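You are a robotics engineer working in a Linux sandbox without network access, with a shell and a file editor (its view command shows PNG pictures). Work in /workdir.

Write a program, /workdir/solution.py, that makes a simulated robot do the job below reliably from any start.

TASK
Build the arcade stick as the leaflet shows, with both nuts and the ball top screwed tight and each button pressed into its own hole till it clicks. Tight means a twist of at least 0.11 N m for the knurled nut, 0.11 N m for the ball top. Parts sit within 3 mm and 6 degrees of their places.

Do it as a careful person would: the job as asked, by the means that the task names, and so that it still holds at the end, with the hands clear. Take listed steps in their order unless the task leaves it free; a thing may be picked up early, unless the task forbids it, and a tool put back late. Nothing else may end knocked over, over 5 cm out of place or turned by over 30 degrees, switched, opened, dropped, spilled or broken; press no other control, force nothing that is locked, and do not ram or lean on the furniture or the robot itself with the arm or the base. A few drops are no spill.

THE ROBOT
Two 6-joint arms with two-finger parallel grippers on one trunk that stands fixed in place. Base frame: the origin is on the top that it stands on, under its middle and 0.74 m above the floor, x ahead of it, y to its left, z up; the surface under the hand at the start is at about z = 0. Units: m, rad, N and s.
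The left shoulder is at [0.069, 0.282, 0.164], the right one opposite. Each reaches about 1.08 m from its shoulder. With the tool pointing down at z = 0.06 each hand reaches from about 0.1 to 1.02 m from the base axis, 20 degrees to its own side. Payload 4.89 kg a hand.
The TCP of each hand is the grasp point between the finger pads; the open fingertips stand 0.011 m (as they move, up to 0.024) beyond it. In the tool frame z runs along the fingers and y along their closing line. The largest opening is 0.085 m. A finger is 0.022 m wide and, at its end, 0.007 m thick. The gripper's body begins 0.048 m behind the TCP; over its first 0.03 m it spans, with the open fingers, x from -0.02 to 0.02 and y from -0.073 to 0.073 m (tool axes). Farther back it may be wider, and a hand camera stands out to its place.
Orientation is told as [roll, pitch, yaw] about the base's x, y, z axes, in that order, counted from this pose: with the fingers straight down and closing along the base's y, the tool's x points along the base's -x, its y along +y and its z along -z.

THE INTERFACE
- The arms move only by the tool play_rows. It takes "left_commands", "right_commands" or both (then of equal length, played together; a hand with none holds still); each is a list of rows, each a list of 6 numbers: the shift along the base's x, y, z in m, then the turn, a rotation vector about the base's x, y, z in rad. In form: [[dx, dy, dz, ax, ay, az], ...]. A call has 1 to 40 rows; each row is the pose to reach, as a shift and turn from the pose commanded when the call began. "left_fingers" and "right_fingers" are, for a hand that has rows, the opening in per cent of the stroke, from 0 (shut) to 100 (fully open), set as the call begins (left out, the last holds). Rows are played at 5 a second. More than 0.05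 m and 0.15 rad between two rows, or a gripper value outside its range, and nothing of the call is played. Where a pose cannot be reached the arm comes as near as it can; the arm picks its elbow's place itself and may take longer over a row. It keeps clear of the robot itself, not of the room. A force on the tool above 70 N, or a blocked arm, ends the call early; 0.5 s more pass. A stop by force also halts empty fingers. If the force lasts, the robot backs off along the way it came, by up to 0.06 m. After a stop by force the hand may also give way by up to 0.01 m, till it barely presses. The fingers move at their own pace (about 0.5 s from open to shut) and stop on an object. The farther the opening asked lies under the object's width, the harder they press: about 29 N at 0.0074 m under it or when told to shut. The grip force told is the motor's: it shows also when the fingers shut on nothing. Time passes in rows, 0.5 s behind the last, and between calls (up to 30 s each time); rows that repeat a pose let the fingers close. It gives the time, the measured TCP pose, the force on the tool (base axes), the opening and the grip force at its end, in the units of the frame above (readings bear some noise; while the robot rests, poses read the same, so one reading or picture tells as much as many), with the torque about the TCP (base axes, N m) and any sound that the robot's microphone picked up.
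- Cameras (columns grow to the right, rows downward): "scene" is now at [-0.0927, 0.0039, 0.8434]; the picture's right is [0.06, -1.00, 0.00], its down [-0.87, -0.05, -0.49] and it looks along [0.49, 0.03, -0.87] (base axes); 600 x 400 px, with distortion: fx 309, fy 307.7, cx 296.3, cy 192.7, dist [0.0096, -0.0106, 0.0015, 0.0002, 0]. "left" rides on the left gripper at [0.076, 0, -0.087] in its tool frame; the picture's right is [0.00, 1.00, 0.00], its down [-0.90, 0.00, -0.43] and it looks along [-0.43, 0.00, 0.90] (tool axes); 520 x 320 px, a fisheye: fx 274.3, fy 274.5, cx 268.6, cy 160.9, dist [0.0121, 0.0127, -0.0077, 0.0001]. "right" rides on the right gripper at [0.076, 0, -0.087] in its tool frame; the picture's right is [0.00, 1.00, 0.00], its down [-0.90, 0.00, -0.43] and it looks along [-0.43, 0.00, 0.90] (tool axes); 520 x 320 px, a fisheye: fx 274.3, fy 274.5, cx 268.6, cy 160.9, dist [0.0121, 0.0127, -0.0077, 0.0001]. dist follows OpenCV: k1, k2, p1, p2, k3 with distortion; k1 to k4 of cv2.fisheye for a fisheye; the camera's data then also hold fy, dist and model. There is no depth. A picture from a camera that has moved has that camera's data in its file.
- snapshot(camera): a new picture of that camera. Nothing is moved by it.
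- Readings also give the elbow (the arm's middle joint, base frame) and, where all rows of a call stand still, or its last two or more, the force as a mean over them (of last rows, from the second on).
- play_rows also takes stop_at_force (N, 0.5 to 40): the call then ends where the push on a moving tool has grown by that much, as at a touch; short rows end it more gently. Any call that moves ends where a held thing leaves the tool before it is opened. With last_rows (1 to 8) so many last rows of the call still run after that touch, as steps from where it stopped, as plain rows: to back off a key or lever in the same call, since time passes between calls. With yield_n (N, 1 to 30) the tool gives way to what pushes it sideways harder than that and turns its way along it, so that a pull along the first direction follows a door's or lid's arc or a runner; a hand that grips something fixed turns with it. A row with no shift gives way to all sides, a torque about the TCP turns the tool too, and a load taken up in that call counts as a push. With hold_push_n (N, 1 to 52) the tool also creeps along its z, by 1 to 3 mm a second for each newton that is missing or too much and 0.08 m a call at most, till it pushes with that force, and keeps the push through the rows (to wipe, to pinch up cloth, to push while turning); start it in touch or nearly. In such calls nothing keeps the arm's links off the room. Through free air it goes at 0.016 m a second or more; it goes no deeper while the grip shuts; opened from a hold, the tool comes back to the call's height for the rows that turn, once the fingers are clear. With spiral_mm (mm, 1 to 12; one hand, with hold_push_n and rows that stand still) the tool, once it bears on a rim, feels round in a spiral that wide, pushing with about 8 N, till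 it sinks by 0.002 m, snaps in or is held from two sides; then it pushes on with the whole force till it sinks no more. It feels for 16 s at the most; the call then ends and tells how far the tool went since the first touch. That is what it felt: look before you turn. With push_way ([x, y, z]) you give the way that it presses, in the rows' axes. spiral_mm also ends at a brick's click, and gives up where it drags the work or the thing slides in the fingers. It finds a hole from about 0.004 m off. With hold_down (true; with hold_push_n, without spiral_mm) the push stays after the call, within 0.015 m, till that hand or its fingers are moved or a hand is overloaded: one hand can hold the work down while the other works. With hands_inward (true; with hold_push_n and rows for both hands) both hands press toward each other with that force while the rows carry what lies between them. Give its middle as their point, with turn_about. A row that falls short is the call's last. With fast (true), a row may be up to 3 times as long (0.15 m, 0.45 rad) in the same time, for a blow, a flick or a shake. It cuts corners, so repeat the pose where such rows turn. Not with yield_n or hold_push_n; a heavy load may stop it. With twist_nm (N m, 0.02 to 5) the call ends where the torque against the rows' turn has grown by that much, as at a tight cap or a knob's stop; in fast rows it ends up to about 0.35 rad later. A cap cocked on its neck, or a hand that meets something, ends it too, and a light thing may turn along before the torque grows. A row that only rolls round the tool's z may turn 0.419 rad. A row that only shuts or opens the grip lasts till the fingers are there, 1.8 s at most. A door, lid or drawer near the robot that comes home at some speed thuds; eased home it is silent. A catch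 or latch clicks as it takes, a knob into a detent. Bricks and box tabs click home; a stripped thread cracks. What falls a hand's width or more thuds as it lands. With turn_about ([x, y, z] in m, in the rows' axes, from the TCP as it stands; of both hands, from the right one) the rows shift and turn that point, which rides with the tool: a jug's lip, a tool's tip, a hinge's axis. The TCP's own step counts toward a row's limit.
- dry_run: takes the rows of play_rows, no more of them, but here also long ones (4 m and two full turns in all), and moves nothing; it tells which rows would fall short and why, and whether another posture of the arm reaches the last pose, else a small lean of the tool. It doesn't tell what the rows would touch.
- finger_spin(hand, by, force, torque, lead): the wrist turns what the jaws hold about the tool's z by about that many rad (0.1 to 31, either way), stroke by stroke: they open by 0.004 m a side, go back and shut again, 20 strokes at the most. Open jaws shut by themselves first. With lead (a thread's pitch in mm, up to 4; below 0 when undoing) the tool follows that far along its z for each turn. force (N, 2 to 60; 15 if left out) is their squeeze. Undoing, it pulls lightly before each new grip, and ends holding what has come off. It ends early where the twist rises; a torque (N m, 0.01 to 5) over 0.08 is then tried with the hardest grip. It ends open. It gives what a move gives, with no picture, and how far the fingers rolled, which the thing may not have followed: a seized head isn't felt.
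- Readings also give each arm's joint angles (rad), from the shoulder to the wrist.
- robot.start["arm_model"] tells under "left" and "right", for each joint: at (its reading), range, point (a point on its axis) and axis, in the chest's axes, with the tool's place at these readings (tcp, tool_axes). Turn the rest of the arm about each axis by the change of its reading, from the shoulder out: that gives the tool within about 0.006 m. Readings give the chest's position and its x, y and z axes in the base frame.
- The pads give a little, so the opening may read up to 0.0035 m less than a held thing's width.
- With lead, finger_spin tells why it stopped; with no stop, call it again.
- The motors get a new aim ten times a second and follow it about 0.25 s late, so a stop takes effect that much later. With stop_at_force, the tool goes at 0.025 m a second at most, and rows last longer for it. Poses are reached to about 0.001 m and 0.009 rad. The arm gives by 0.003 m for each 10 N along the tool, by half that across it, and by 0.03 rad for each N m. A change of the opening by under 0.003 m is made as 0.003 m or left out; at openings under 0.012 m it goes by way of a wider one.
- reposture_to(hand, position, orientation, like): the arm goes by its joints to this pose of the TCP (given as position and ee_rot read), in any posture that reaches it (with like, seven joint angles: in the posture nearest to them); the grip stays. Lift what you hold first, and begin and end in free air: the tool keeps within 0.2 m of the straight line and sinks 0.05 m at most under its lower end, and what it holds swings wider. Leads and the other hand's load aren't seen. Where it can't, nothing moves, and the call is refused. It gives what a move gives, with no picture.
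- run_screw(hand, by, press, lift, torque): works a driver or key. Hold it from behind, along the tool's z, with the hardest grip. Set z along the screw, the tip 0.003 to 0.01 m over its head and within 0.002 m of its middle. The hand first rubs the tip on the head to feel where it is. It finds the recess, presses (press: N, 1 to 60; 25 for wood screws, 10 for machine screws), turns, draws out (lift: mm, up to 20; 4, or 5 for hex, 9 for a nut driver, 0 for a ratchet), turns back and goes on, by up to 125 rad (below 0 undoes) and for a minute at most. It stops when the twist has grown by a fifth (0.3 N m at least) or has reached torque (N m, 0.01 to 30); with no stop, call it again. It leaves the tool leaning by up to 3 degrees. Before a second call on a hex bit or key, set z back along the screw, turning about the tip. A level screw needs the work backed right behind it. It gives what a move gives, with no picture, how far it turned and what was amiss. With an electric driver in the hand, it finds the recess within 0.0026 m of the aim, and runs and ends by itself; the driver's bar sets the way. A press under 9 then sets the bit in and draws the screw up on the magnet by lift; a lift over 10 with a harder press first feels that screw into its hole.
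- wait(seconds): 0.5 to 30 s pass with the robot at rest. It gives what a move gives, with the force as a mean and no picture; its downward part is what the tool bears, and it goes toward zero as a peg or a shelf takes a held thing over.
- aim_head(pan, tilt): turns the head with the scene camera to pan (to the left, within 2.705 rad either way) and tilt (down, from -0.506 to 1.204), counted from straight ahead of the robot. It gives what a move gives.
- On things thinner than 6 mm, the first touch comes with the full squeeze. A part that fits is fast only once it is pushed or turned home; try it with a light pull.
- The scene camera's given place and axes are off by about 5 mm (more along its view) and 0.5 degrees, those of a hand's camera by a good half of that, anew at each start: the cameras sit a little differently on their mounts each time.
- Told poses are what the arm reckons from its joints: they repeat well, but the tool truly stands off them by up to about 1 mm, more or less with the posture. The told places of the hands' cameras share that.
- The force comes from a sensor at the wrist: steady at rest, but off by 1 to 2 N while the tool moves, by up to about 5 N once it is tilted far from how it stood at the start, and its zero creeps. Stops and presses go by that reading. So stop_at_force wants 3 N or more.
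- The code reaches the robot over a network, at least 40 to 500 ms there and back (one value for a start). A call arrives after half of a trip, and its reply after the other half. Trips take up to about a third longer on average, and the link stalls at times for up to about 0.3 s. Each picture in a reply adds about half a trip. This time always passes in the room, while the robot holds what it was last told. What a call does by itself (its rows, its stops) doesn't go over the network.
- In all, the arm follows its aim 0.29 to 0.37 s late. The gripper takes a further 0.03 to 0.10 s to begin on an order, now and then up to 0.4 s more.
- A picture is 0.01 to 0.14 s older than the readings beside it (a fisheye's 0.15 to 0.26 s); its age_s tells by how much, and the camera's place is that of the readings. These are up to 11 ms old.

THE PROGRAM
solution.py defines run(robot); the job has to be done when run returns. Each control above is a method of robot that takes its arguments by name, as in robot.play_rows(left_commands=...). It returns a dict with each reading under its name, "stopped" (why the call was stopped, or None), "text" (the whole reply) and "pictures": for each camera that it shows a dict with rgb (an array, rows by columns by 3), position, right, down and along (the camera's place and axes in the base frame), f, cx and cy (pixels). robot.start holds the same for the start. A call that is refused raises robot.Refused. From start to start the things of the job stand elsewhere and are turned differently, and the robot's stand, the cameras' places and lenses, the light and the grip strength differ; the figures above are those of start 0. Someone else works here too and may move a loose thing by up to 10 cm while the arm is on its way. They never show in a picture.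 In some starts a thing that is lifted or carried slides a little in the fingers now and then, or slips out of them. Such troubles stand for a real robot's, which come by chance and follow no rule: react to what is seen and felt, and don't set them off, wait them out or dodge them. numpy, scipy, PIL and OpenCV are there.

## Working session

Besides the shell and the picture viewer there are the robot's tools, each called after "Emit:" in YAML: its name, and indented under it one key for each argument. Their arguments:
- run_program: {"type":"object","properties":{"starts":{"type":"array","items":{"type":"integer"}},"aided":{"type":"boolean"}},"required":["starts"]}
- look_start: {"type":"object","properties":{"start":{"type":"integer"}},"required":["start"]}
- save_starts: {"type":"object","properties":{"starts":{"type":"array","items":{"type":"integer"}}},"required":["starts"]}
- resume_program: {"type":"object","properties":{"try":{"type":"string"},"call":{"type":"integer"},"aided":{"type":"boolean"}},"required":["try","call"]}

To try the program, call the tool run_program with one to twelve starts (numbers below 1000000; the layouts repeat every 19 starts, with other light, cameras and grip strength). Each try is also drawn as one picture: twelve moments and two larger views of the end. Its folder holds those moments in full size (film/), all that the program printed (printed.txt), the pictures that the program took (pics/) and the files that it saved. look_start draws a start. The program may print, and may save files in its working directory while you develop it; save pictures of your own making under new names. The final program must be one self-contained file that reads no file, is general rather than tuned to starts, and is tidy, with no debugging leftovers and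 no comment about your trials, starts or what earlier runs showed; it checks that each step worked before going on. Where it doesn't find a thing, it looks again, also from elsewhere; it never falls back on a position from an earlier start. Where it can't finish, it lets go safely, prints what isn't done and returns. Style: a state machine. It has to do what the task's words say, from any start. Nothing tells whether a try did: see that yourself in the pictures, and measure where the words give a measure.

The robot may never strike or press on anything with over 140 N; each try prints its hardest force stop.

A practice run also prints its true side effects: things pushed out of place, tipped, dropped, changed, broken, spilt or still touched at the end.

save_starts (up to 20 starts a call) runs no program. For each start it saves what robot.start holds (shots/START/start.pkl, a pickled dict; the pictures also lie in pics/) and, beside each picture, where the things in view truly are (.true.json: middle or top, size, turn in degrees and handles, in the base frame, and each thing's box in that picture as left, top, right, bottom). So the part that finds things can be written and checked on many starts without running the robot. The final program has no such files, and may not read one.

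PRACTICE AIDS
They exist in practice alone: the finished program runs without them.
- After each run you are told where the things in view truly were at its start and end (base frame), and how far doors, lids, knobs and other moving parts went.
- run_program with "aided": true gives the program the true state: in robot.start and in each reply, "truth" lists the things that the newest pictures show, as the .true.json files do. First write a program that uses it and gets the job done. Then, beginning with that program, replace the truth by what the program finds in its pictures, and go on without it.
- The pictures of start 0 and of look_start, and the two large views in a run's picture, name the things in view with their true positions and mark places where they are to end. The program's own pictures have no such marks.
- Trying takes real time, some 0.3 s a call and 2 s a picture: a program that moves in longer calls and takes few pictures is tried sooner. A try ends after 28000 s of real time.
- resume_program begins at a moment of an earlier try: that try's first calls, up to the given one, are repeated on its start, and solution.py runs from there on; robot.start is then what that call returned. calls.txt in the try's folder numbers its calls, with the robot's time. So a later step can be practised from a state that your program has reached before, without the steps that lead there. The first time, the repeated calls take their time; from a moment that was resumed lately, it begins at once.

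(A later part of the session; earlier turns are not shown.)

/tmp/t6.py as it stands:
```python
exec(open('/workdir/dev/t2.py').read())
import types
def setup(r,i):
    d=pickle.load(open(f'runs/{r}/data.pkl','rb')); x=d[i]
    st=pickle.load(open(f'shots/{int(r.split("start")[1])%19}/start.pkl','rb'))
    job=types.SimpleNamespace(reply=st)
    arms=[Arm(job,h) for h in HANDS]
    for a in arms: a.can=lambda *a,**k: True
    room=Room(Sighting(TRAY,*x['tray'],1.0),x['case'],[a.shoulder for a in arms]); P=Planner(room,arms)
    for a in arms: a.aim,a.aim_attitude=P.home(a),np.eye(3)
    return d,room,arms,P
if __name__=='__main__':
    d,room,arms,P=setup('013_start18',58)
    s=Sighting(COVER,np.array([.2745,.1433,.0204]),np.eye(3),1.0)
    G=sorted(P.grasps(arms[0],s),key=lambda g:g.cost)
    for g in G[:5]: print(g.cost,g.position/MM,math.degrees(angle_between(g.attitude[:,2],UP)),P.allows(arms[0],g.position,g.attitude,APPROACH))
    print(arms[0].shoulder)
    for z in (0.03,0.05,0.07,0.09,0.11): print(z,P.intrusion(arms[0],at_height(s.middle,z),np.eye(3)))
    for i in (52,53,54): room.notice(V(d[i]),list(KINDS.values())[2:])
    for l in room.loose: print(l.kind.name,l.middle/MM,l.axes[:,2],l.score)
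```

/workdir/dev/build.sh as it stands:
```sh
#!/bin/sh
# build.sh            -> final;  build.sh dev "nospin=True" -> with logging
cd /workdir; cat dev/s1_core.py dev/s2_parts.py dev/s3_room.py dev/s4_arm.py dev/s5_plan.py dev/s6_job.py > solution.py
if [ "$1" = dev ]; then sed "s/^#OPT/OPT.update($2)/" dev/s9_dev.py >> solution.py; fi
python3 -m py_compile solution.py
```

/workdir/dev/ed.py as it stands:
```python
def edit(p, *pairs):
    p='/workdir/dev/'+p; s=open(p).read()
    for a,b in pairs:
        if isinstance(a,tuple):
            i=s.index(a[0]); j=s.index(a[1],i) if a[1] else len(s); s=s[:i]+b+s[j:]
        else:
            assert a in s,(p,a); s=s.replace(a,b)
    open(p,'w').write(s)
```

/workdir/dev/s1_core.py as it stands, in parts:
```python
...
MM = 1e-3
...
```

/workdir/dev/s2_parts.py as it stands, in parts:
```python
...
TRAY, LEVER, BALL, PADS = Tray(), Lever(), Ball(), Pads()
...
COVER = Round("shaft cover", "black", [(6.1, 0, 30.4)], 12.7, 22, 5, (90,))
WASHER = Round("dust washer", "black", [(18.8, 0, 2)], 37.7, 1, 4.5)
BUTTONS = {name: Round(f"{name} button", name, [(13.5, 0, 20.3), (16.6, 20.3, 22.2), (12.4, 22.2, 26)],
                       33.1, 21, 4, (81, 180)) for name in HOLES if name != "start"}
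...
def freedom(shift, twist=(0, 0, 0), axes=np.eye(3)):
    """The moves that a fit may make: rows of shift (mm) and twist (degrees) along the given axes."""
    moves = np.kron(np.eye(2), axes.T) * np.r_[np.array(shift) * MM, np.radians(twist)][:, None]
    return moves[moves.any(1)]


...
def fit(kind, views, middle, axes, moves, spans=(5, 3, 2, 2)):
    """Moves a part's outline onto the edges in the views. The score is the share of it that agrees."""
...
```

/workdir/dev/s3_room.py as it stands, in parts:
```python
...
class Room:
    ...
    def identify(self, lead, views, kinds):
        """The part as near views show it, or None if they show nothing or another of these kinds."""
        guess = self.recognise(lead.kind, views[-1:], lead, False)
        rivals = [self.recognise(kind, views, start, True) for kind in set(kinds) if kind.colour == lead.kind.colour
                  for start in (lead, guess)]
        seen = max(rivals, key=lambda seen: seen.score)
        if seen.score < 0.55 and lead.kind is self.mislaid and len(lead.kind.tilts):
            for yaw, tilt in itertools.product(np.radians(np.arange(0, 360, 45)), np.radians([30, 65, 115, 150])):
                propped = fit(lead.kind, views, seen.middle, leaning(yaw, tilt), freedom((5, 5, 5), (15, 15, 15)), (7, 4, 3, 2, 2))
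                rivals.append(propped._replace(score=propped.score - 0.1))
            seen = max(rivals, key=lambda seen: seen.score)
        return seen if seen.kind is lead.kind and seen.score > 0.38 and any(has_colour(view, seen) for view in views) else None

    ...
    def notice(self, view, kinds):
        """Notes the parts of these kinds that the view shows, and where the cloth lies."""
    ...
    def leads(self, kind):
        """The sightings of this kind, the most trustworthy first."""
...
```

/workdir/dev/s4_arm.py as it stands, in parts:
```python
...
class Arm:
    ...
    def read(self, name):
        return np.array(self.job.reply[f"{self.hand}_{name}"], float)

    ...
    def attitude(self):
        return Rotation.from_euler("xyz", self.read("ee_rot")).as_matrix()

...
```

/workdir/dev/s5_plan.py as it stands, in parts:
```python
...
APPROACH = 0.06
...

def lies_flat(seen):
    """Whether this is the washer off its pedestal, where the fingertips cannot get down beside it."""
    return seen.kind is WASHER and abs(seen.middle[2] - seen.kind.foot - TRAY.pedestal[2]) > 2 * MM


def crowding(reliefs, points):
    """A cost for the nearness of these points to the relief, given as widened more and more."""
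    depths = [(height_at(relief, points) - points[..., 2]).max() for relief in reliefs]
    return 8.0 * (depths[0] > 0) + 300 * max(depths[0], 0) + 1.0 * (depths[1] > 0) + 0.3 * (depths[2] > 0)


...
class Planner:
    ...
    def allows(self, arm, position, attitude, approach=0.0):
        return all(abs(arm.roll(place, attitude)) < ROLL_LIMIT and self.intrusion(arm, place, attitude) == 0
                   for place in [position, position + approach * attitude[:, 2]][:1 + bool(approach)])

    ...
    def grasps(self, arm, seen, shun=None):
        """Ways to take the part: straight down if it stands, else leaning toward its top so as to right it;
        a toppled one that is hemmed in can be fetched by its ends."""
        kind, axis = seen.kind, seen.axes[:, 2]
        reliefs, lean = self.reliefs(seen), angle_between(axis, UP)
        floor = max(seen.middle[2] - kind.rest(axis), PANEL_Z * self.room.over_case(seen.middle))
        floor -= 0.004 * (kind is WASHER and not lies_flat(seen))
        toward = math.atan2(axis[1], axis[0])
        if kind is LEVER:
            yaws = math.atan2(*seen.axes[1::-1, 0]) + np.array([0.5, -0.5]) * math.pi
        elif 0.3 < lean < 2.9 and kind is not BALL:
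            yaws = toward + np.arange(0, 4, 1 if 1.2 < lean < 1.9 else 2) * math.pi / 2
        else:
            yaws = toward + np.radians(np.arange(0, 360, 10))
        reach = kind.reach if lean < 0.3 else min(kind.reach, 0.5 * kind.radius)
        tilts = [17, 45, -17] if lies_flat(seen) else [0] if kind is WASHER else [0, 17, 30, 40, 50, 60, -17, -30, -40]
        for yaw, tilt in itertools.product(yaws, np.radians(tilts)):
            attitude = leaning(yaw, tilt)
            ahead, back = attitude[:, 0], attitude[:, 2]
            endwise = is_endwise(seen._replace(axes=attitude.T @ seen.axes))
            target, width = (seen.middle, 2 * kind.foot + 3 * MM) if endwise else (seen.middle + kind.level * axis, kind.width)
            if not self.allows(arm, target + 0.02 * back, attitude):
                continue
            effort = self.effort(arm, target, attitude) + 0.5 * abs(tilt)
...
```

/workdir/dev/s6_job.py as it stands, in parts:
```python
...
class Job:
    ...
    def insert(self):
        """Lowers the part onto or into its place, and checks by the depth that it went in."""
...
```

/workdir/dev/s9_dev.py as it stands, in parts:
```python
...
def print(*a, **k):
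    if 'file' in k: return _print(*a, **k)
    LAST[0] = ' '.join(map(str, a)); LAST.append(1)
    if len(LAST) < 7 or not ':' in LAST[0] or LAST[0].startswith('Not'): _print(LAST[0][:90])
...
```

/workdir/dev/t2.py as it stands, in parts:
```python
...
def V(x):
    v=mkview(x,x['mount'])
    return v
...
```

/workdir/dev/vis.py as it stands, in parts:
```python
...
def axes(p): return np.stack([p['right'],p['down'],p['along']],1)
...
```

View /tmp/a.png

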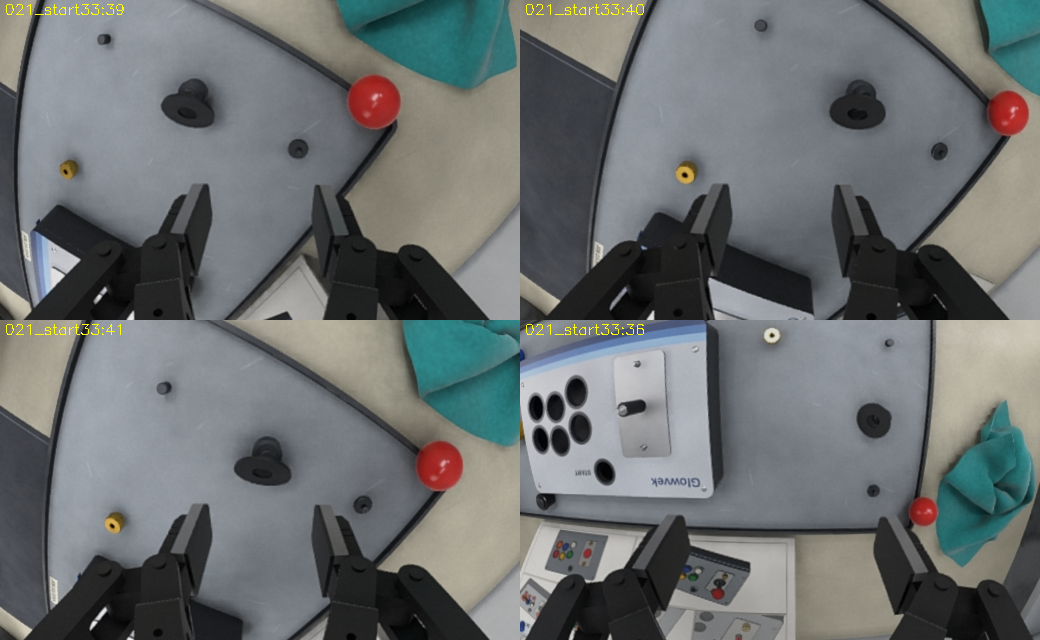

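```bash
cd /workdir && python3 - <<'EOF'
import sys; sys.path.insert(0,'dev')
from ed import edit
edit('s2_parts.py', ('''[(18.8, 0, 2)], 37.7, 1, 4.5)''', '''[(18.8, 0, 2)], 37.7, 1, 4.5, (35,))'''))
edit('s5_plan.py',
 (('def lies_flat(seen):','def crowding('), '''def on_pedestal(seen):
    return seen.kind is WASHER and seen.axes[2, 2] > 0.96 and abs(seen.middle[2] - WASHER.foot - TRAY.pedestal[2]) < MM


def lies_flat(seen):
    """Whether this is the washer, lying where the fingertips cannot get down beside it."""
    return seen.kind is WASHER and seen.axes[2, 2] > 0.96 and not on_pedestal(seen)


'''),
 ('''(kind is WASHER and not lies_flat(seen))''', '''on_pedestal(seen)'''),
 ('''[0] if kind is WASHER else [0, 17''', '''[0] if on_pedestal(seen) else [0, 17'''))
edit('s3_room.py',
 ('''np.radians([30, 65, 115, 150])):''', '''np.radians([30, 65, 115, 150][:2 if lead.kind is WASHER else 4])):'''))
EOF
cat > /tmp/t8.py <<'EOF'
__name__='x'
exec(open('/tmp/t6.py').read())
d,room,arms,P=setup('021_start33',40)
room.mislaid=WASHER
for i in (35,36,37): room.notice(V(d[i]),[WASHER,BUTTONS['start']])
for l in room.loose: print(l.kind.name,l.middle/MM,l.axes[:,2]*100,l.score)
lead=room.leads(WASHER)[0]
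s=room.identify(lead,[V(d[i]) for i in (38,39,40)],[WASHER,BUTTONS['start']])
print(s.middle/MM,s.axes[:,2]*100,s.score)
s2=fit(WASHER,[V(d[i]) for i in (38,39,40)],s.middle,s.axes,freedom((5,5,5),(15,15,15)),(7,4,3,2,2)); print(s2.middle/MM,s2.axes[:,2]*100,s2.score)
G=sorted(P.grasps(arms[0],s),key=lambda g:g.cost)
for g in G[:5]: print(g.cost,g.position/MM,g.attitude[:,2]*100,P.allows(arms[0],g.position,g.attitude,APPROACH))
EOF
python3 /tmp/t8.py
```

```text
dust washer [383.6 290.4  16.8] [ 22.4 -52.8  81.9] 0.8500122780846053
dust washer [386.5 439.3  11.6] [31.4 48.  81.9] 0.4569521259828896
start button [383.4 292.9  17.7] [-92.9  34.4  13.9] 0.48150386370487863
dust washer [ 476.2 -159.9   16.8] [-53.5  20.7  81.9] 0.4481386044903262
start button [ 479.  -159.8   18.2] [  0.   0. 100.] 0.8032157676717493
start button [501.1 333.5  18.2] [  0.   0. 100.] 0.3856053741262736
[383.  289.2  17.4] [ 19.7 -61.3  76.5] 0.5741391324458326
[383.  289.1  17.4] [ 19.6 -61.3  76.5] 0.6681267941239248
3.0471895153588355 [386.6 277.9  31.5] [ 19.6 -61.2  76.6] True
3.4471895153588354 [386.6 277.9  31.5] [ 19.6 -61.2  76.6] True
3.735261581782301 [385.8 280.4  33.4] [ 15.3 -47.6  86.6] True
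3.8271895153588287 [385.7 280.8  34.1] [ 19.6 -61.2  76.6] True
3.8569774400546453 [387.3 275.7  29.3] [ 23.4 -72.9  64.3] True
```

```bash
cd /workdir && dev/build.sh dev ""
```

```text
(no output)
```

Emit:
run_program:
  starts: [21,27,3801,3803,3818,3805,3806,3810,3814,3816,3817,3812]

```text
start 21: the program ran to its end; ended at 1365 s after 622 calls; force stops 0; side effects: none; picture: runs/023_start21/film.png
truly, at the start (base frame, m): arcade stick case middle [0.32, 0.0, 0.034], turned -90.0 degrees; lever unit middle [0.367, 0.175, 0.041], turned 92.0 degrees; shaft cover middle [0.187, 0.243, 0.02], turned 69.0 degrees; dust washer middle [0.33, 0.3, 0.018], turned -90.0 degrees; knurled nut middle [0.218, 0.192, 0.012], turned 23.0 degrees; knurled nut middle [0.27, 0.262, 0.012], turned -99.0 degrees; ball top middle [0.445, 0.298, 0.021], turned 146.0 degrees; small start button middle [0.387, -0.19, 0.019], turned -100.0 degrees; green arcade button middle [0.372, -0.303, 0.019], turned -35.0 degrees; yellow arcade button middle [0.32, -0.185, 0.019], turned -90.0 degrees; red arcade button middle [0.189, -0.256, 0.019], turned -124.0 degrees; white arcade button middle [0.245, -0.389, 0.014], turned 8.0 degrees; blue arcade button middle [0.224, -0.188, 0.019], turned 57.0 degrees; orange arcade button middle [0.444, -0.325, 0.019], turned 63.0 degrees; arcade stick leaflet middle [0.575, 0.0, 0.133], turned -90.0 degrees; microfibre cloth middle [0.403, 0.472, 0.019], its own corners [[0.393, 0.539, 0.001], [0.293, 0.473, 0.01], [0.329, 0.451, 0.049], [0.546, 0.472, 0.001]], 28% lying open
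truly, at the end (base frame, m): arcade stick case middle [0.318, -0.001, 0.034], turned -89.0 degrees; lever unit middle [0.308, 0.06, 0.059], turned 91.0 degrees; shaft cover middle [0.308, 0.06, 0.071], turned 131.0 degrees; dust washer middle [0.307, 0.059, 0.057], turned -97.0 degrees; knurled nut middle [0.349, 0.061, 0.062], turned 40.0 degrees; knurled nut middle [0.269, 0.06, 0.062], turned -98.0 degrees; ball top middle [0.308, 0.06, 0.104], turned 148.0 degrees; small start button middle [0.376, 0.003, 0.047], turned -82.0 degrees; green arcade button middle [0.326, -0.023, 0.047], turned 19.0 degrees; yellow arcade button middle [0.339, -0.06, 0.047], turned -82.0 degrees; red arcade button middle [0.335, -0.097, 0.047], turned -104.0 degrees; white arcade button middle [0.287, -0.024, 0.047], turned 20.0 degrees; blue arcade button middle [0.3, -0.061, 0.047], turned 66.0 degrees; orange arcade button middle [0.296, -0.098, 0.047], turned 104.0 degrees; microfibre cloth middle [0.403, 0.472, 0.019], its own corners [[0.393, 0.539, 0.001], [0.293, 0.473, 0.01], [0.329, 0.451, 0.049], [0.546, 0.472, 0.001]], 28% lying open; grey job tray middle [0.32, 0.0, 0.011], turned -90.0 degrees
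pick: the fingers closed to 0.0 mm on the white button
The arcade stick is built.

start 27: the program ran to its end; ended at 1421 s after 629 calls; force stops 0; side effects: none; picture: runs/023_start27/film.png
truly, at the start (base frame, m): arcade stick case middle [0.32, -0.05, 0.034], turned -90.0 degrees; lever unit middle [0.323, 0.167, 0.041], turned 0.0 degrees; shaft cover middle [0.16, 0.297, 0.015], turned -144.0 degrees; dust washer middle [0.33, 0.25, 0.018], turned -90.0 degrees; knurled nut middle [0.25, 0.135, 0.012], turned -90.0 degrees; knurled nut middle [0.267, 0.292, 0.012], turned 180.0 degrees; ball top middle [0.44, 0.274, 0.021], turned -27.0 degrees; small start button middle [0.412, -0.27, 0.019], turned 100.0 degrees; green arcade button middle [0.413, -0.32, 0.019], turned -84.0 degrees; yellow arcade button middle [0.412, -0.216, 0.019], turned 173.0 degrees; red arcade button middle [0.245, -0.299, 0.019], turned -90.0 degrees; white arcade button middle [0.245, -0.363, 0.019], turned -90.0 degrees; blue arcade button middle [0.214, -0.24, 0.019], turned 160.0 degrees; orange arcade button middle [0.343, -0.332, 0.019], turned -72.0 degrees; arcade stick leaflet middle [0.575, -0.05, 0.133], turned -90.0 degrees
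truly, at the end (base frame, m): arcade stick case middle [0.317, -0.047, 0.034], turned -89.0 degrees; lever unit middle [0.308, 0.014, 0.059], turned 91.0 degrees; shaft cover middle [0.308, 0.014, 0.071], turned -91.0 degrees; dust washer middle [0.308, 0.015, 0.057], turned -89.0 degrees; knurled nut middle [0.347, 0.015, 0.062], turned -50.0 degrees; knurled nut middle [0.267, 0.013, 0.062], turned 79.0 degrees; ball top middle [0.308, 0.014, 0.104], turned -36.0 degrees; small start button middle [0.375, -0.042, 0.047], turned 131.0 degrees; green arcade button middle [0.325, -0.069, 0.047], turned -29.0 degrees; yellow arcade button middle [0.338, -0.106, 0.047], turned -117.0 degrees; red arcade button middle [0.335, -0.143, 0.047], turned -52.0 degrees; white arcade button middle [0.286, -0.07, 0.047], turned -25.0 degrees; blue arcade button middle [0.299, -0.107, 0.047], turned -179.0 degrees; orange arcade button middle [0.296, -0.144, 0.047], turned -37.0 degrees; microfibre cloth middle [0.403, 0.422, 0.019], its own corners [[0.393, 0.489, 0.001], [0.293, 0.423, 0.01], [0.329, 0.401, 0.049], [0.546, 0.422, 0.001]], 28% lying open; grey job tray middle [0.32, -0.05, 0.011], turned -90.0 degrees
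The arcade stick is built.

start 3801: the program ran to its end; ended at 1421 s after 636 calls; force stops 0; side effects: none; picture: runs/023_start3801/film.png
truly, at the start (base frame, m): arcade stick case middle [0.37, 0.05, 0.034], turned -90.0 degrees; lever unit middle [0.42, 0.25, 0.041], turned -90.0 degrees; shaft cover middle [0.222, 0.437, 0.015], turned 95.0 degrees; dust washer middle [0.38, 0.35, 0.018], turned -90.0 degrees; knurled nut middle [0.271, 0.26, 0.012], turned 93.0 degrees; knurled nut middle [0.244, 0.353, 0.012], turned -91.0 degrees; ball top middle [0.487, 0.369, 0.021], turned -14.0 degrees; small start button middle [0.493, -0.05, 0.019], turned 59.0 degrees; green arcade button middle [0.42, -0.291, 0.019], turned -146.0 degrees; yellow arcade button middle [0.37, -0.135, 0.019], turned -90.0 degrees; red arcade button middle [0.295, -0.199, 0.019], turned -90.0 degrees; white arcade button middle [0.122, -0.255, 0.014], turned -104.0 degrees; blue arcade button middle [0.26, -0.134, 0.019], turned 89.0 degrees; orange arcade button middle [0.48, -0.254, 0.019], turned -170.0 degrees; arcade stick leaflet middle [0.625, 0.05, 0.133], turned -90.0 degrees; microfibre cloth middle [0.453, 0.522, 0.019], its own corners [[0.443, 0.589, 0.001], [0.343, 0.523, 0.01], [0.379, 0.501, 0.049], [0.596, 0.522, 0.001]], 28% lying open
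truly, at the end (base frame, m): arcade stick case middle [0.368, 0.05, 0.034], turned -89.0 degrees; lever unit middle [0.359, 0.112, 0.059], turned -89.0 degrees; shaft cover middle [0.359, 0.112, 0.071], turned 91.0 degrees; dust washer middle [0.359, 0.111, 0.057], turned -98.0 degrees; knurled nut middle [0.399, 0.113, 0.062], turned -42.0 degrees; knurled nut middle [0.319, 0.112, 0.062], turned 59.0 degrees; ball top middle [0.359, 0.112, 0.104], turned 149.0 degrees; small start button middle [0.426, 0.055, 0.047], turned 68.0 degrees; green arcade button middle [0.376, 0.029, 0.047], turned -101.0 degrees; yellow arcade button middle [0.389, -0.008, 0.047], turned -81.0 degrees; red arcade button middle [0.385, -0.045, 0.047], turned -82.0 degrees; white arcade button middle [0.337, 0.028, 0.047], turned -84.0 degrees; blue arcade button middle [0.35, -0.009, 0.047], turned 104.0 degrees; orange arcade button middle [0.347, -0.046, 0.047], turned -145.0 degrees; microfibre cloth middle [0.453, 0.522, 0.019], its own corners [[0.443, 0.589, 0.001], [0.343, 0.523, 0.01], [0.379, 0.501, 0.049], [0.596, 0.522, 0.001]], 28% lying open; grey job tray middle [0.37, 0.05, 0.011], turned -90.0 degrees
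pick: the left arm stopped short (stopped in row 4 (left hand): the held thing left the to
The arcade stick is built.

start 3803: the program ran to its end; ended at 1560 s after 747 calls; force stops 0; side effects: none; picture: runs/023_start3803/film.png
truly, at the start (base frame, m): arcade stick case middle [0.359, 0.02, 0.034], turned -180.0 degrees; lever unit middle [0.42, 0.15, 0.041], turned -90.0 degrees; shaft cover middle [0.234, 0.275, 0.02], turned 35.0 degrees; dust washer middle [0.381, 0.248, 0.018], turned -87.0 degrees; knurled nut middle [0.3, 0.135, 0.012], turned -90.0 degrees; knurled nut middle [0.283, 0.298, 0.012], turned 132.0 degrees; ball top middle [0.315, 0.241, 0.022], turned -99.0 degrees; small start button middle [0.351, -0.16, 0.019], turned 0.0 degrees; green arcade button middle [0.486, -0.34, 0.019], turned -25.0 degrees; yellow arcade button middle [0.431, -0.103, 0.019], turned -87.0 degrees; red arcade button middle [0.165, -0.299, 0.014], turned 75.0 degrees; white arcade button middle [0.206, -0.451, 0.014], turned -164.0 degrees; blue arcade button middle [0.295, -0.235, 0.019], turned -90.0 degrees; orange arcade button middle [0.407, -0.323, 0.019], turned 148.0 degrees; arcade stick leaflet middle [0.625, -0.05, 0.133], turned -90.0 degrees; grey job tray middle [0.37, -0.05, 0.011], turned -90.0 degrees
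truly, at the end (base frame, m): arcade stick case middle [0.359, 0.022, 0.034], turned -179.0 degrees; lever unit middle [0.42, 0.031, 0.059], turned -179.0 degrees; shaft cover middle [0.42, 0.031, 0.071], turned -46.0 degrees; dust washer middle [0.42, 0.032, 0.057], turned -165.0 degrees; knurled nut middle [0.421, -0.009, 0.062], turned 154.0 degrees; knurled nut middle [0.42, 0.071, 0.062], turned 124.0 degrees; ball top middle [0.42, 0.031, 0.104], turned -15.0 degrees; small start button middle [0.364, -0.036, 0.047], turned 9.0 degrees; green arcade button middle [0.337, 0.014, 0.047], turned 20.0 degrees; yellow arcade button middle [0.3, 0.001, 0.047], turned -92.0 degrees; red arcade button middle [0.263, 0.004, 0.047], turned 85.0 degrees; white arcade button middle [0.336, 0.053, 0.047], turned -116.0 degrees; blue arcade button middle [0.299, 0.04, 0.047], turned -55.0 degrees; orange arcade button middle [0.262, 0.043, 0.047], turned -156.0 degrees; microfibre cloth middle [0.453, 0.422, 0.019], its own corners [[0.443, 0.489, 0.001], [0.343, 0.423, 0.01], [0.379, 0.401, 0.049], [0.596, 0.422, 0.001]], 28% lying open; grey job tray middle [0.37, -0.05, 0.011], turned -90.0 degrees
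set_down: the right arm stopped short (stopped in row 13 (right hand): the held thing left
The arcade stick is built.

start 3818: the program ran to its end; ended at 1642 s after 747 calls; force stops 0; side effects: none; picture: runs/023_start3818/film.png
truly, at the start (base frame, m): arcade stick case middle [0.32, -0.1, 0.034], turned -90.0 degrees; lever unit middle [0.335, 0.101, 0.041], turned -31.0 degrees; shaft cover middle [0.206, 0.249, 0.02], turned -90.0 degrees; dust washer middle [0.33, 0.2, 0.018], turned -90.0 degrees; knurled nut middle [0.201, 0.101, 0.012], turned 69.0 degrees; knurled nut middle [0.191, 0.162, 0.012], turned -20.0 degrees; ball top middle [0.43, 0.226, 0.021], turned 8.0 degrees; small start button middle [0.436, -0.227, 0.019], turned -151.0 degrees; green arcade button middle [0.397, -0.429, 0.019], turned 143.0 degrees; yellow arcade button middle [0.32, -0.285, 0.019], turned -90.0 degrees; red arcade button middle [0.202, -0.338, 0.019], turned -46.0 degrees; white arcade button middle [0.15, -0.51, 0.014], turned 150.0 degrees; blue arcade button middle [0.245, -0.285, 0.019], turned -90.0 degrees; orange arcade button middle [0.343, -0.43, 0.019], turned 85.0 degrees; arcade stick leaflet middle [0.575, -0.1, 0.133], turned -90.0 degrees; microfibre cloth middle [0.403, 0.372, 0.019], its own corners [[0.393, 0.439, 0.001], [0.293, 0.373, 0.01], [0.329, 0.351, 0.049], [0.546, 0.372, 0.001]], 28% lying open
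truly, at the end (base frame, m): arcade stick case middle [0.319, -0.1, 0.034], turned -89.0 degrees; lever unit middle [0.31, -0.038, 0.059], turned -89.0 degrees; shaft cover middle [0.31, -0.038, 0.071], turned -124.0 degrees; dust washer middle [0.309, -0.037, 0.057], turned -78.0 degrees; knurled nut middle [0.27, -0.038, 0.062], turned -124.0 degrees; knurled nut middle [0.35, -0.037, 0.062], turned -9.0 degrees; ball top middle [0.31, -0.038, 0.104], turned -42.0 degrees; small start button middle [0.377, -0.095, 0.047], turned -131.0 degrees; green arcade button middle [0.327, -0.122, 0.047], turned -155.0 degrees; yellow arcade button middle [0.34, -0.158, 0.047], turned -75.0 degrees; red arcade button middle [0.336, -0.195, 0.047], turned -66.0 degrees; white arcade button middle [0.288, -0.122, 0.047], turned -164.0 degrees; blue arcade button middle [0.301, -0.159, 0.047], turned -65.0 degrees; orange arcade button middle [0.297, -0.196, 0.047], turned 130.0 degrees; microfibre cloth middle [0.403, 0.372, 0.019], its own corners [[0.393, 0.439, 0.001], [0.293, 0.373, 0.01], [0.329, 0.351, 0.049], [0.546, 0.372, 0.001]], 28% lying open; arcade stick leaflet middle [0.575, -0.1, 0.133], turned -90.0 degrees
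search: the shaft cover is nowhere to be seen
The arcade stick is built.

start 3805: the program ran to its end; ended at 1550 s after 687 calls; force stops 0; side effects: none; picture: runs/023_start3805/film.png
truly, at the start (base frame, m): arcade stick case middle [0.37, -0.05, 0.034], turned -90.0 degrees; lever unit middle [0.42, 0.15, 0.041], turned -90.0 degrees; shaft cover middle [0.273, 0.291, 0.02], turned -169.0 degrees; dust washer middle [0.38, 0.25, 0.018], turned -90.0 degrees; knurled nut middle [0.237, 0.165, 0.012], turned -48.0 degrees; knurled nut middle [0.252, 0.253, 0.012], turned -93.0 degrees; ball top middle [0.568, 0.3, 0.017], turned 46.0 degrees; small start button middle [0.418, -0.237, 0.019], turned -172.0 degrees; green arcade button middle [0.491, -0.315, 0.019], turned 51.0 degrees; yellow arcade button middle [0.37, -0.235, 0.019], turned -90.0 degrees; red arcade button middle [0.285, -0.312, 0.019], turned 87.0 degrees; white arcade button middle [0.302, -0.459, 0.014], turned 39.0 degrees; blue arcade button middle [0.157, -0.245, 0.014], turned -114.0 degrees; orange arcade button middle [0.412, -0.386, 0.019], turned -32.0 degrees; microfibre cloth middle [0.453, 0.422, 0.019], its own corners [[0.443, 0.489, 0.001], [0.343, 0.423, 0.01], [0.379, 0.402, 0.049], [0.596, 0.422, 0.001]], 28% lying open; arcade stick leaflet middle [0.625, -0.05, 0.133], turned -90.0 degrees
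truly, at the end (base frame, m): arcade stick case middle [0.369, -0.049, 0.034], turned -89.0 degrees; lever unit middle [0.36, 0.013, 0.059], turned -89.0 degrees; shaft cover middle [0.36, 0.013, 0.071], turned -169.0 degrees; dust washer middle [0.36, 0.013, 0.057], turned -89.0 degrees; knurled nut middle [0.32, 0.012, 0.062], turned -63.0 degrees; knurled nut middle [0.4, 0.013, 0.062], turned -101.0 degrees; ball top middle [0.36, 0.013, 0.104], turned -51.0 degrees; small start button middle [0.426, -0.044, 0.047], turned -138.0 degrees; green arcade button middle [0.377, -0.071, 0.047], turned 80.0 degrees; yellow arcade button middle [0.389, -0.108, 0.047], turned -70.0 degrees; red arcade button middle [0.386, -0.145, 0.047], turned 114.0 degrees; white arcade button middle [0.338, -0.071, 0.047], turned 84.0 degrees; blue arcade button middle [0.35, -0.108, 0.047], turned -103.0 degrees; orange arcade button middle [0.347, -0.145, 0.047], turned 22.0 degrees; microfibre cloth middle [0.453, 0.422, 0.019], its own corners [[0.443, 0.489, 0.001], [0.343, 0.423, 0.01], [0.379, 0.402, 0.049], [0.596, 0.422, 0.001]], 28% lying open; grey job tray middle [0.37, -0.05, 0.011], turned -90.0 degrees
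pick: the fingers closed to 0.0 mm on the white button
The arcade stick is built.

start 3806: the program ran to its end; ended at 1490 s after 681 calls; force stops 0; side effects: none; picture: runs/023_start3806/film.png
truly, at the start (base frame, m): arcade stick case middle [0.37, -0.05, 0.034], turned -90.0 degrees; lever unit middle [0.46, 0.147, 0.041], turned 3.0 degrees; shaft cover middle [0.317, 0.345, 0.015], turned -160.0 degrees; dust washer middle [0.38, 0.25, 0.018], turned -90.0 degrees; knurled nut middle [0.322, 0.172, 0.012], turned 37.0 degrees; knurled nut middle [0.16, 0.176, 0.007], turned 132.0 degrees; ball top middle [0.43, 0.242, 0.022], turned 87.0 degrees; small start button middle [0.419, -0.25, 0.019], turned -54.0 degrees; green arcade button middle [0.455, -0.327, 0.019], turned 3.0 degrees; yellow arcade button middle [0.492, -0.096, 0.019], turned 100.0 degrees; red arcade button middle [0.295, -0.299, 0.019], turned -90.0 degrees; white arcade button middle [0.312, -0.379, 0.019], turned 89.0 degrees; blue arcade button middle [0.295, -0.235, 0.019], turned -90.0 degrees; orange arcade button middle [0.345, -0.321, 0.019], turned -2.0 degrees; arcade stick leaflet middle [0.625, -0.05, 0.133], turned -90.0 degrees; microfibre cloth middle [0.453, 0.422, 0.019], its own corners [[0.443, 0.489, 0.001], [0.343, 0.423, 0.01], [0.379, 0.401, 0.049], [0.596, 0.422, 0.001]], 28% lying open
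truly, at the end (base frame, m): arcade stick case middle [0.369, -0.047, 0.034], turned -90.0 degrees; lever unit middle [0.361, 0.014, 0.059], turned 90.0 degrees; shaft cover middle [0.361, 0.014, 0.071], turned -180.0 degrees; dust washer middle [0.361, 0.013, 0.057], turned -90.0 degrees; knurled nut middle [0.4, 0.015, 0.062], turned 36.0 degrees; knurled nut middle [0.32, 0.015, 0.062], turned -42.0 degrees; ball top middle [0.361, 0.014, 0.104], turned -14.0 degrees; small start button middle [0.427, -0.043, 0.047], turned -21.0 degrees; green arcade button middle [0.377, -0.069, 0.047], turned 41.0 degrees; yellow arcade button middle [0.389, -0.106, 0.047], turned 20.0 degrees; red arcade button middle [0.385, -0.143, 0.047], turned -53.0 degrees; white arcade button middle [0.338, -0.069, 0.047], turned 149.0 degrees; blue arcade button middle [0.35, -0.106, 0.047], turned -70.0 degrees; orange arcade button middle [0.346, -0.143, 0.047], turned 39.0 degrees; microfibre cloth middle [0.453, 0.422, 0.019], its own corners [[0.443, 0.489, 0.001], [0.343, 0.423, 0.01], [0.379, 0.401, 0.049], [0.596, 0.422, 0.001]], 28% lying open; grey job tray middle [0.37, -0.05, 0.011], turned -90.0 degrees
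pick: the fingers closed to 0.0 mm on the yellow button
The arcade stick is built.

start 3810: the program ran to its end; ended at 1730 s after 756 calls; force stops 0; side effects: none; picture: runs/023_start3810/film.png
truly, at the start (base frame, m): arcade stick case middle [0.37, -0.05, 0.034], turned -90.0 degrees; lever unit middle [0.42, 0.15, 0.041], turned -90.0 degrees; shaft cover middle [0.304, 0.293, 0.02], turned 167.0 degrees; dust washer middle [0.38, 0.25, 0.018], turned -90.0 degrees; knurled nut middle [0.209, 0.152, 0.007], turned 124.0 degrees; knurled nut middle [0.252, 0.268, 0.012], turned 101.0 degrees; ball top middle [0.595, 0.339, 0.017], turned -68.0 degrees; small start button middle [0.321, -0.216, 0.019], turned 89.0 degrees; green arcade button middle [0.452, -0.328, 0.019], turned 48.0 degrees; yellow arcade button middle [0.48, -0.216, 0.019], turned -61.0 degrees; red arcade button middle [0.276, -0.303, 0.019], turned 159.0 degrees; white arcade button middle [0.316, -0.478, 0.014], turned 32.0 degrees; blue arcade button middle [0.269, -0.23, 0.019], turned -137.0 degrees; orange arcade button middle [0.387, -0.324, 0.019], turned 72.0 degrees; arcade stick leaflet middle [0.625, -0.05, 0.133], turned -90.0 degrees; microfibre cloth middle [0.453, 0.422, 0.019], its own corners [[0.443, 0.489, 0.001], [0.343, 0.423, 0.01], [0.379, 0.401, 0.049], [0.596, 0.422, 0.001]], 28% lying open
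truly, at the end (base frame, m): arcade stick case middle [0.368, -0.051, 0.034], turned -89.0 degrees; lever unit middle [0.358, 0.011, 0.059], turned -89.0 degrees; shaft cover middle [0.358, 0.011, 0.071], turned 174.0 degrees; dust washer middle [0.359, 0.011, 0.057], turned -89.0 degrees; knurled nut middle [0.399, 0.011, 0.062], turned 110.0 degrees; knurled nut middle [0.319, 0.01, 0.062], turned -109.0 degrees; ball top middle [0.358, 0.011, 0.104], turned -71.0 degrees; small start button middle [0.426, -0.046, 0.047], turned 59.0 degrees; green arcade button middle [0.376, -0.073, 0.047], turned 88.0 degrees; yellow arcade button middle [0.389, -0.11, 0.047], turned -39.0 degrees; red arcade button middle [0.385, -0.147, 0.047], turned -172.0 degrees; white arcade button middle [0.337, -0.074, 0.047], turned 113.0 degrees; blue arcade button middle [0.35, -0.11, 0.047], turned -117.0 degrees; orange arcade button middle [0.346, -0.148, 0.047], turned 97.0 degrees; microfibre cloth middle [0.453, 0.422, 0.019], its own corners [[0.443, 0.489, 0.001], [0.343, 0.423, 0.01], [0.379, 0.401, 0.049], [0.596, 0.422, 0.001]], 28% lying open; grey job tray middle [0.37, -0.05, 0.011], turned -90.0 degrees
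The arcade stick is built.

start 3814: the program ran to its end; ended at 1499 s after 591 calls; force stops 0; side effects: none; picture: runs/023_start3814/film.png
truly, at the start (base frame, m): arcade stick case middle [0.37, 0.0, 0.034], turned -90.0 degrees; lever unit middle [0.42, 0.2, 0.041], turned -90.0 degrees; shaft cover middle [0.237, 0.284, 0.02], turned 130.0 degrees; dust washer middle [0.38, 0.3, 0.018], turned -90.0 degrees; knurled nut middle [0.3, 0.185, 0.012], turned -90.0 degrees; ball top middle [0.483, 0.359, 0.027], turned 127.0 degrees; small start button middle [0.482, -0.161, 0.019], turned 21.0 degrees; green arcade button middle [0.406, -0.305, 0.019], turned -153.0 degrees; yellow arcade button middle [0.375, -0.202, 0.019], turned -104.0 degrees; red arcade button middle [0.241, -0.245, 0.019], turned -69.0 degrees; white arcade button middle [0.244, -0.426, 0.014], turned 32.0 degrees; blue arcade button middle [0.268, -0.189, 0.019], turned 19.0 degrees; orange arcade button middle [0.494, -0.292, 0.019], turned -171.0 degrees; arcade stick leaflet middle [0.625, 0.0, 0.133], turned -90.0 degrees; microfibre cloth middle [0.453, 0.472, 0.019], its own corners [[0.443, 0.539, 0.001], [0.343, 0.473, 0.01], [0.379, 0.451, 0.049], [0.596, 0.472, 0.001]], 28% lying open; grey job tray middle [0.37, 0.0, 0.011], turned -90.0 degrees
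truly, at the end (base frame, m): arcade stick case middle [0.368, 0.001, 0.034], turned -89.0 degrees; lever unit middle [0.359, 0.063, 0.059], turned -89.0 degrees; shaft cover middle [0.359, 0.063, 0.071], turned 130.0 degrees; dust washer middle [0.36, 0.062, 0.057], turned -99.0 degrees; knurled nut middle [0.319, 0.062, 0.062], turned -52.0 degrees; knurled nut middle [0.399, 0.063, 0.062], turned -83.0 degrees; ball top middle [0.359, 0.063, 0.104], turned -49.0 degrees; small start button middle [0.426, 0.006, 0.047], turned 39.0 degrees; green arcade button middle [0.376, -0.021, 0.047], turned -112.0 degrees; yellow arcade button middle [0.389, -0.058, 0.047], turned -83.0 degrees; red arcade button middle [0.386, -0.095, 0.047], turned -50.0 degrees; white arcade button middle [0.337, -0.022, 0.047], turned 101.0 degrees; blue arcade button middle [0.35, -0.059, 0.047], turned 29.0 degrees; orange arcade button middle [0.347, -0.096, 0.047], turned -139.0 degrees; microfibre cloth middle [0.453, 0.472, 0.019], its own corners [[0.443, 0.539, 0.001], [0.343, 0.473, 0.01], [0.379, 0.451, 0.049], [0.596, 0.472, 0.001]], 28% lying open; grey job tray middle [0.37, 0.0, 0.011], turned -90.0 degrees
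The arcade stick is built.

start 3816: the program ran to its end; ended at 1407 s after 595 calls; force stops 0; side effects: none; picture: runs/023_start3816/film.png
truly, at the start (base frame, m): arcade stick case middle [0.391, -0.032, 0.034], turned -97.0 degrees; lever unit middle [0.343, 0.17, 0.041], turned -81.0 degrees; shaft cover middle [0.265, 0.198, 0.02], turned 166.0 degrees; dust washer middle [0.379, 0.249, 0.018], turned -91.0 degrees; knurled nut middle [0.248, 0.145, 0.012], turned 179.0 degrees; knurled nut middle [0.284, 0.345, 0.007], turned 73.0 degrees; ball top middle [0.448, 0.232, 0.021], turned -136.0 degrees; small start button middle [0.474, -0.267, 0.019], turned -180.0 degrees; green arcade button middle [0.464, -0.365, 0.019], turned -153.0 degrees; yellow arcade button middle [0.385, -0.227, 0.019], turned 71.0 degrees; red arcade button middle [0.269, -0.329, 0.019], turned -104.0 degrees; white arcade button middle [0.287, -0.389, 0.019], turned 173.0 degrees; blue arcade button middle [0.277, -0.242, 0.019], turned 157.0 degrees; orange arcade button middle [0.353, -0.369, 0.019], turned -116.0 degrees; arcade stick leaflet middle [0.625, -0.05, 0.133], turned -90.0 degrees; microfibre cloth middle [0.453, 0.422, 0.019], its own corners [[0.443, 0.489, 0.001], [0.343, 0.423, 0.01], [0.379, 0.401, 0.049], [0.596, 0.422, 0.001]], 28% lying open
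truly, at the end (base frame, m): arcade stick case middle [0.389, -0.031, 0.034], turned -96.0 degrees; lever unit middle [0.388, 0.032, 0.059], turned -96.0 degrees; shaft cover middle [0.387, 0.032, 0.071], turned 179.0 degrees; dust washer middle [0.387, 0.032, 0.057], turned -96.0 degrees; knurled nut middle [0.428, 0.028, 0.062], turned 180.0 degrees; knurled nut middle [0.348, 0.036, 0.062], turned 47.0 degrees; ball top middle [0.388, 0.032, 0.104], turned 171.0 degrees; small start button middle [0.447, -0.033, 0.047], turned -150.0 degrees; green arcade button middle [0.395, -0.053, 0.047], turned -113.0 degrees; yellow arcade button middle [0.403, -0.091, 0.047], turned 95.0 degrees; red arcade button middle [0.395, -0.128, 0.047], turned -65.0 degrees; white arcade button middle [0.356, -0.049, 0.047], turned -126.0 degrees; blue arcade button middle [0.364, -0.087, 0.047], turned 178.0 degrees; orange arcade button middle [0.357, -0.124, 0.047], turned -66.0 degrees; microfibre cloth middle [0.453, 0.422, 0.019], its own corners [[0.443, 0.489, 0.001], [0.343, 0.423, 0.01], [0.379, 0.401, 0.049], [0.596, 0.422, 0.001]], 28% lying open; grey job tray middle [0.366, -0.051, 0.011], turned -91.0 degrees
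The arcade stick is built.

start 3817: the program ran to its end; ended at 1368 s after 601 calls; force stops 0; side effects: none; picture: runs/023_start3817/film.png
truly, at the start (base frame, m): arcade stick case middle [0.37, -0.05, 0.034], turned -90.0 degrees; lever unit middle [0.375, 0.155, 0.041], turned -77.0 degrees; shaft cover middle [0.255, 0.169, 0.02], turned -172.0 degrees; dust washer middle [0.38, 0.25, 0.018], turned -90.0 degrees; knurled nut middle [0.199, 0.167, 0.007], turned 39.0 degrees; knurled nut middle [0.235, 0.294, 0.012], turned 159.0 degrees; ball top middle [0.485, 0.248, 0.021], turned -23.0 degrees; small start button middle [0.491, -0.224, 0.019], turned -32.0 degrees; green arcade button middle [0.482, -0.289, 0.019], turned 19.0 degrees; yellow arcade button middle [0.399, -0.233, 0.019], turned 73.0 degrees; red arcade button middle [0.24, -0.282, 0.019], turned -122.0 degrees; white arcade button middle [0.317, -0.375, 0.019], turned 51.0 degrees; blue arcade button middle [0.309, -0.236, 0.019], turned -128.0 degrees; orange arcade button middle [0.383, -0.293, 0.019], turned -118.0 degrees; microfibre cloth middle [0.453, 0.422, 0.019], its own corners [[0.443, 0.489, 0.001], [0.343, 0.423, 0.01], [0.379, 0.402, 0.049], [0.596, 0.422, 0.001]], 28% lying open; arcade stick leaflet middle [0.625, -0.05, 0.133], turned -90.0 degrees
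truly, at the end (base frame, m): arcade stick case middle [0.368, -0.048, 0.034], turned -89.0 degrees; lever unit middle [0.358, 0.014, 0.059], turned -89.0 degrees; shaft cover middle [0.358, 0.013, 0.071], turned -150.0 degrees; dust washer middle [0.358, 0.013, 0.057], turned -89.0 degrees; knurled nut middle [0.399, 0.015, 0.062], turned -161.0 degrees; knurled nut middle [0.319, 0.013, 0.062], turned -5.0 degrees; ball top middle [0.358, 0.014, 0.104], turned -155.0 degrees; small start button middle [0.426, -0.043, 0.047], turned -5.0 degrees; green arcade button middle [0.376, -0.07, 0.047], turned 63.0 degrees; yellow arcade button middle [0.389, -0.106, 0.047], turned 92.0 degrees; red arcade button middle [0.386, -0.143, 0.047], turned -97.0 degrees; white arcade button middle [0.337, -0.07, 0.047], turned 89.0 degrees; blue arcade button middle [0.35, -0.107, 0.047], turned -108.0 degrees; orange arcade button middle [0.347, -0.144, 0.047], turned -88.0 degrees; microfibre cloth middle [0.453, 0.422, 0.019], its own corners [[0.443, 0.489, 0.001], [0.343, 0.423, 0.01], [0.379, 0.402, 0.049], [0.596, 0.422, 0.001]], 28% lying open; grey job tray middle [0.37, -0.05, 0.011], turned -90.0 degrees
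pick: the fingers closed to 0.0 mm on the white button
The arcade stick is built.

start 3812: the program ran to its end; ended at 1593 s after 777 calls; force stops 0; side effects: none; picture: runs/023_start3812/film.png
truly, at the start (base frame, m): arcade stick case middle [0.37, 0.0, 0.034], turned -90.0 degrees; lever unit middle [0.427, 0.174, 0.041], turned 93.0 degrees; shaft cover middle [0.274, 0.332, 0.02], turned -56.0 degrees; dust washer middle [0.38, 0.3, 0.018], turned -90.0 degrees; knurled nut middle [0.3, 0.185, 0.012], turned -90.0 degrees; knurled nut middle [0.211, 0.271, 0.007], turned -34.0 degrees; ball top middle [0.57, 0.319, 0.017], turned -135.0 degrees; small start button middle [0.448, -0.215, 0.019], turned -90.0 degrees; green arcade button middle [0.486, -0.317, 0.019], turned -179.0 degrees; yellow arcade button middle [0.396, -0.19, 0.019], turned -109.0 degrees; red arcade button middle [0.248, -0.278, 0.019], turned 21.0 degrees; white arcade button middle [0.216, -0.401, 0.014], turned 93.0 degrees; blue arcade button middle [0.241, -0.186, 0.019], turned 61.0 degrees; orange arcade button middle [0.426, -0.307, 0.019], turned 127.0 degrees; arcade stick leaflet middle [0.625, 0.0, 0.133], turned -90.0 degrees; microfibre cloth middle [0.453, 0.472, 0.019], its own corners [[0.443, 0.539, 0.001], [0.343, 0.473, 0.01], [0.379, 0.451, 0.049], [0.596, 0.472, 0.001]], 28% lying open
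truly, at the end (base frame, m): arcade stick case middle [0.368, 0.0, 0.034], turned -89.0 degrees; lever unit middle [0.359, 0.062, 0.059], turned 91.0 degrees; shaft cover middle [0.359, 0.062, 0.071], turned -78.0 degrees; dust washer middle [0.36, 0.062, 0.057], turned -88.0 degrees; knurled nut middle [0.319, 0.062, 0.062], turned -53.0 degrees; knurled nut middle [0.399, 0.063, 0.062], turned -56.0 degrees; ball top middle [0.359, 0.062, 0.104], turned 89.0 degrees; small start button middle [0.426, 0.005, 0.047], turned -69.0 degrees; green arcade button middle [0.376, -0.022, 0.047], turned -129.0 degrees; yellow arcade button middle [0.389, -0.058, 0.047], turned -82.0 degrees; red arcade button middle [0.386, -0.095, 0.047], turned 51.0 degrees; white arcade button middle [0.337, -0.022, 0.047], turned 144.0 degrees; blue arcade button middle [0.35, -0.059, 0.047], turned 71.0 degrees; orange arcade button middle [0.347, -0.096, 0.047], turned 168.0 degrees; microfibre cloth middle [0.453, 0.472, 0.019], its own corners [[0.443, 0.539, 0.001], [0.343, 0.473, 0.01], [0.379, 0.451, 0.049], [0.596, 0.472, 0.001]], 28% lying open; grey job tray middle [0.37, 0.0, 0.011], turned -90.0 degrees
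The arcade stick is built.
```

```bash
cd /workdir && mkdir -p dev/old/v023 && cp dev/s[1-9]*.py dev/old/v023/ && for s in runs/023_*; do echo "$s refuted $(grep -c refuted $s/log.txt) setdowns $(grep -c ' set_down at' $s/log.txt) spiral $(grep -c 'the left: \|the right: ' $s/log.txt) slid $(grep -c SLID $s/log.txt) spins: $(grep -o 'turned [0-9]*$' $s/log.txt | grep -v 'turned 0' | tr '\n' ' ' | sed 's/turned //g') snaps: $(grep -o 'heard: snap.*' $s/log.txt | awk '{print $NF}' | tr -d ']' | tr '\n' ' ')"; done; grep -n "refuted\|TROUBLE\|cover" runs/023_start3818/log.txt | cut -c1-200 | head -30
```

```text
runs/023_start21 refuted 1 setdowns 3 spiral 3 slid 0 spins: 37 37 37  snaps: 23.7  22.7 21.7 24.6  15.7 
runs/023_start27 refuted 1 setdowns 3 spiral 1 slid 0 spins: 37 37 37  snaps: 16.8  23.7 23.2  30.3 16.5 
runs/023_start3801 refuted 0 setdowns 4 spiral 0 slid 0 spins: 41 40 40  snaps: 22.9 15.4 14.9 24.7  14.6 27.4 
runs/023_start3803 refuted 0 setdowns 7 spiral 0 slid 0 spins: 38 39 38  snaps: 24.4  26.5  14.3 21.9 27.3 
runs/023_start3805 refuted 1 setdowns 4 spiral 0 slid 0 spins: 38 37 37  snaps:  15.9 15.4 25.8  29.1 24.2 
runs/023_start3806 refuted 1 setdowns 4 spiral 1 slid 0 spins: 41 37 40  snaps: 25.6 25.6 23.6 16.1 11.7 24.7 16.2 
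runs/023_start3810 refuted 4 setdowns 4 spiral 3 slid 0 spins: 41 38 37  snaps: 25.7 26.5 24.4 16.2 25.5 25.8 25.3 
runs/023_start3812 refuted 1 setdowns 6 spiral 3 slid 0 spins: 37 38 38  snaps: 30.1 17.1 22.8 20.9 30.8 24.6 23.7 
runs/023_start3814 refuted 0 setdowns 3 spiral 1 slid 0 spins: 37 39 40  snaps:  24.5 21.1 15.2 23.6 16.1 23.5 
runs/023_start3816 refuted 0 setdowns 3 spiral 0 slid 0 spins: 37 39 37  snaps: 16.9 23.6 20.7 26.5 17.2 30.3 16.5 
runs/023_start3817 refuted 0 setdowns 3 spiral 0 slid 0 spins: 40 41 40  snaps: 29.5 23.4 15.4 14.4 24.9 21.4 21.1 
runs/023_start3818 refuted 2 setdowns 5 spiral 4 slid 0 spins: 40 37 37  snaps: 25.5 17.6 30.5 23.1 30.9 25.5 16.6 
33:182 p40 refuted shaft cover [204.  248.6  20.4] ax [  0   0 100] s0.77
34:198 p45 refuted shaft cover [411.5 201.5  20.4] ax [  0   0 100] s0.50
35:282 t752 p72 c0 search TROUBLE  the shaft cover is nowhere to be seen
36:291 t765 p74 c4 find shaft cover [206.5 247.5  20.4] ax [  0   0 100] s0.59
40:314 t810 p78 c7 find shaft cover [292.4 135.1  20.4] ax [  0   0 100] s0.67
42:323 t829 p79 c0 carry w 13.3 dx 0.1 shaft cover [ -0.4  -0.  -26.8] ax [  0   0 100] s0.62
46:332 t848 p80 c0 verify judge shaft cover [308.3 -39.8  72.3] ax [  0   0 100] s0.75 off [-0.4  0.2  1.6] turned 0
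```

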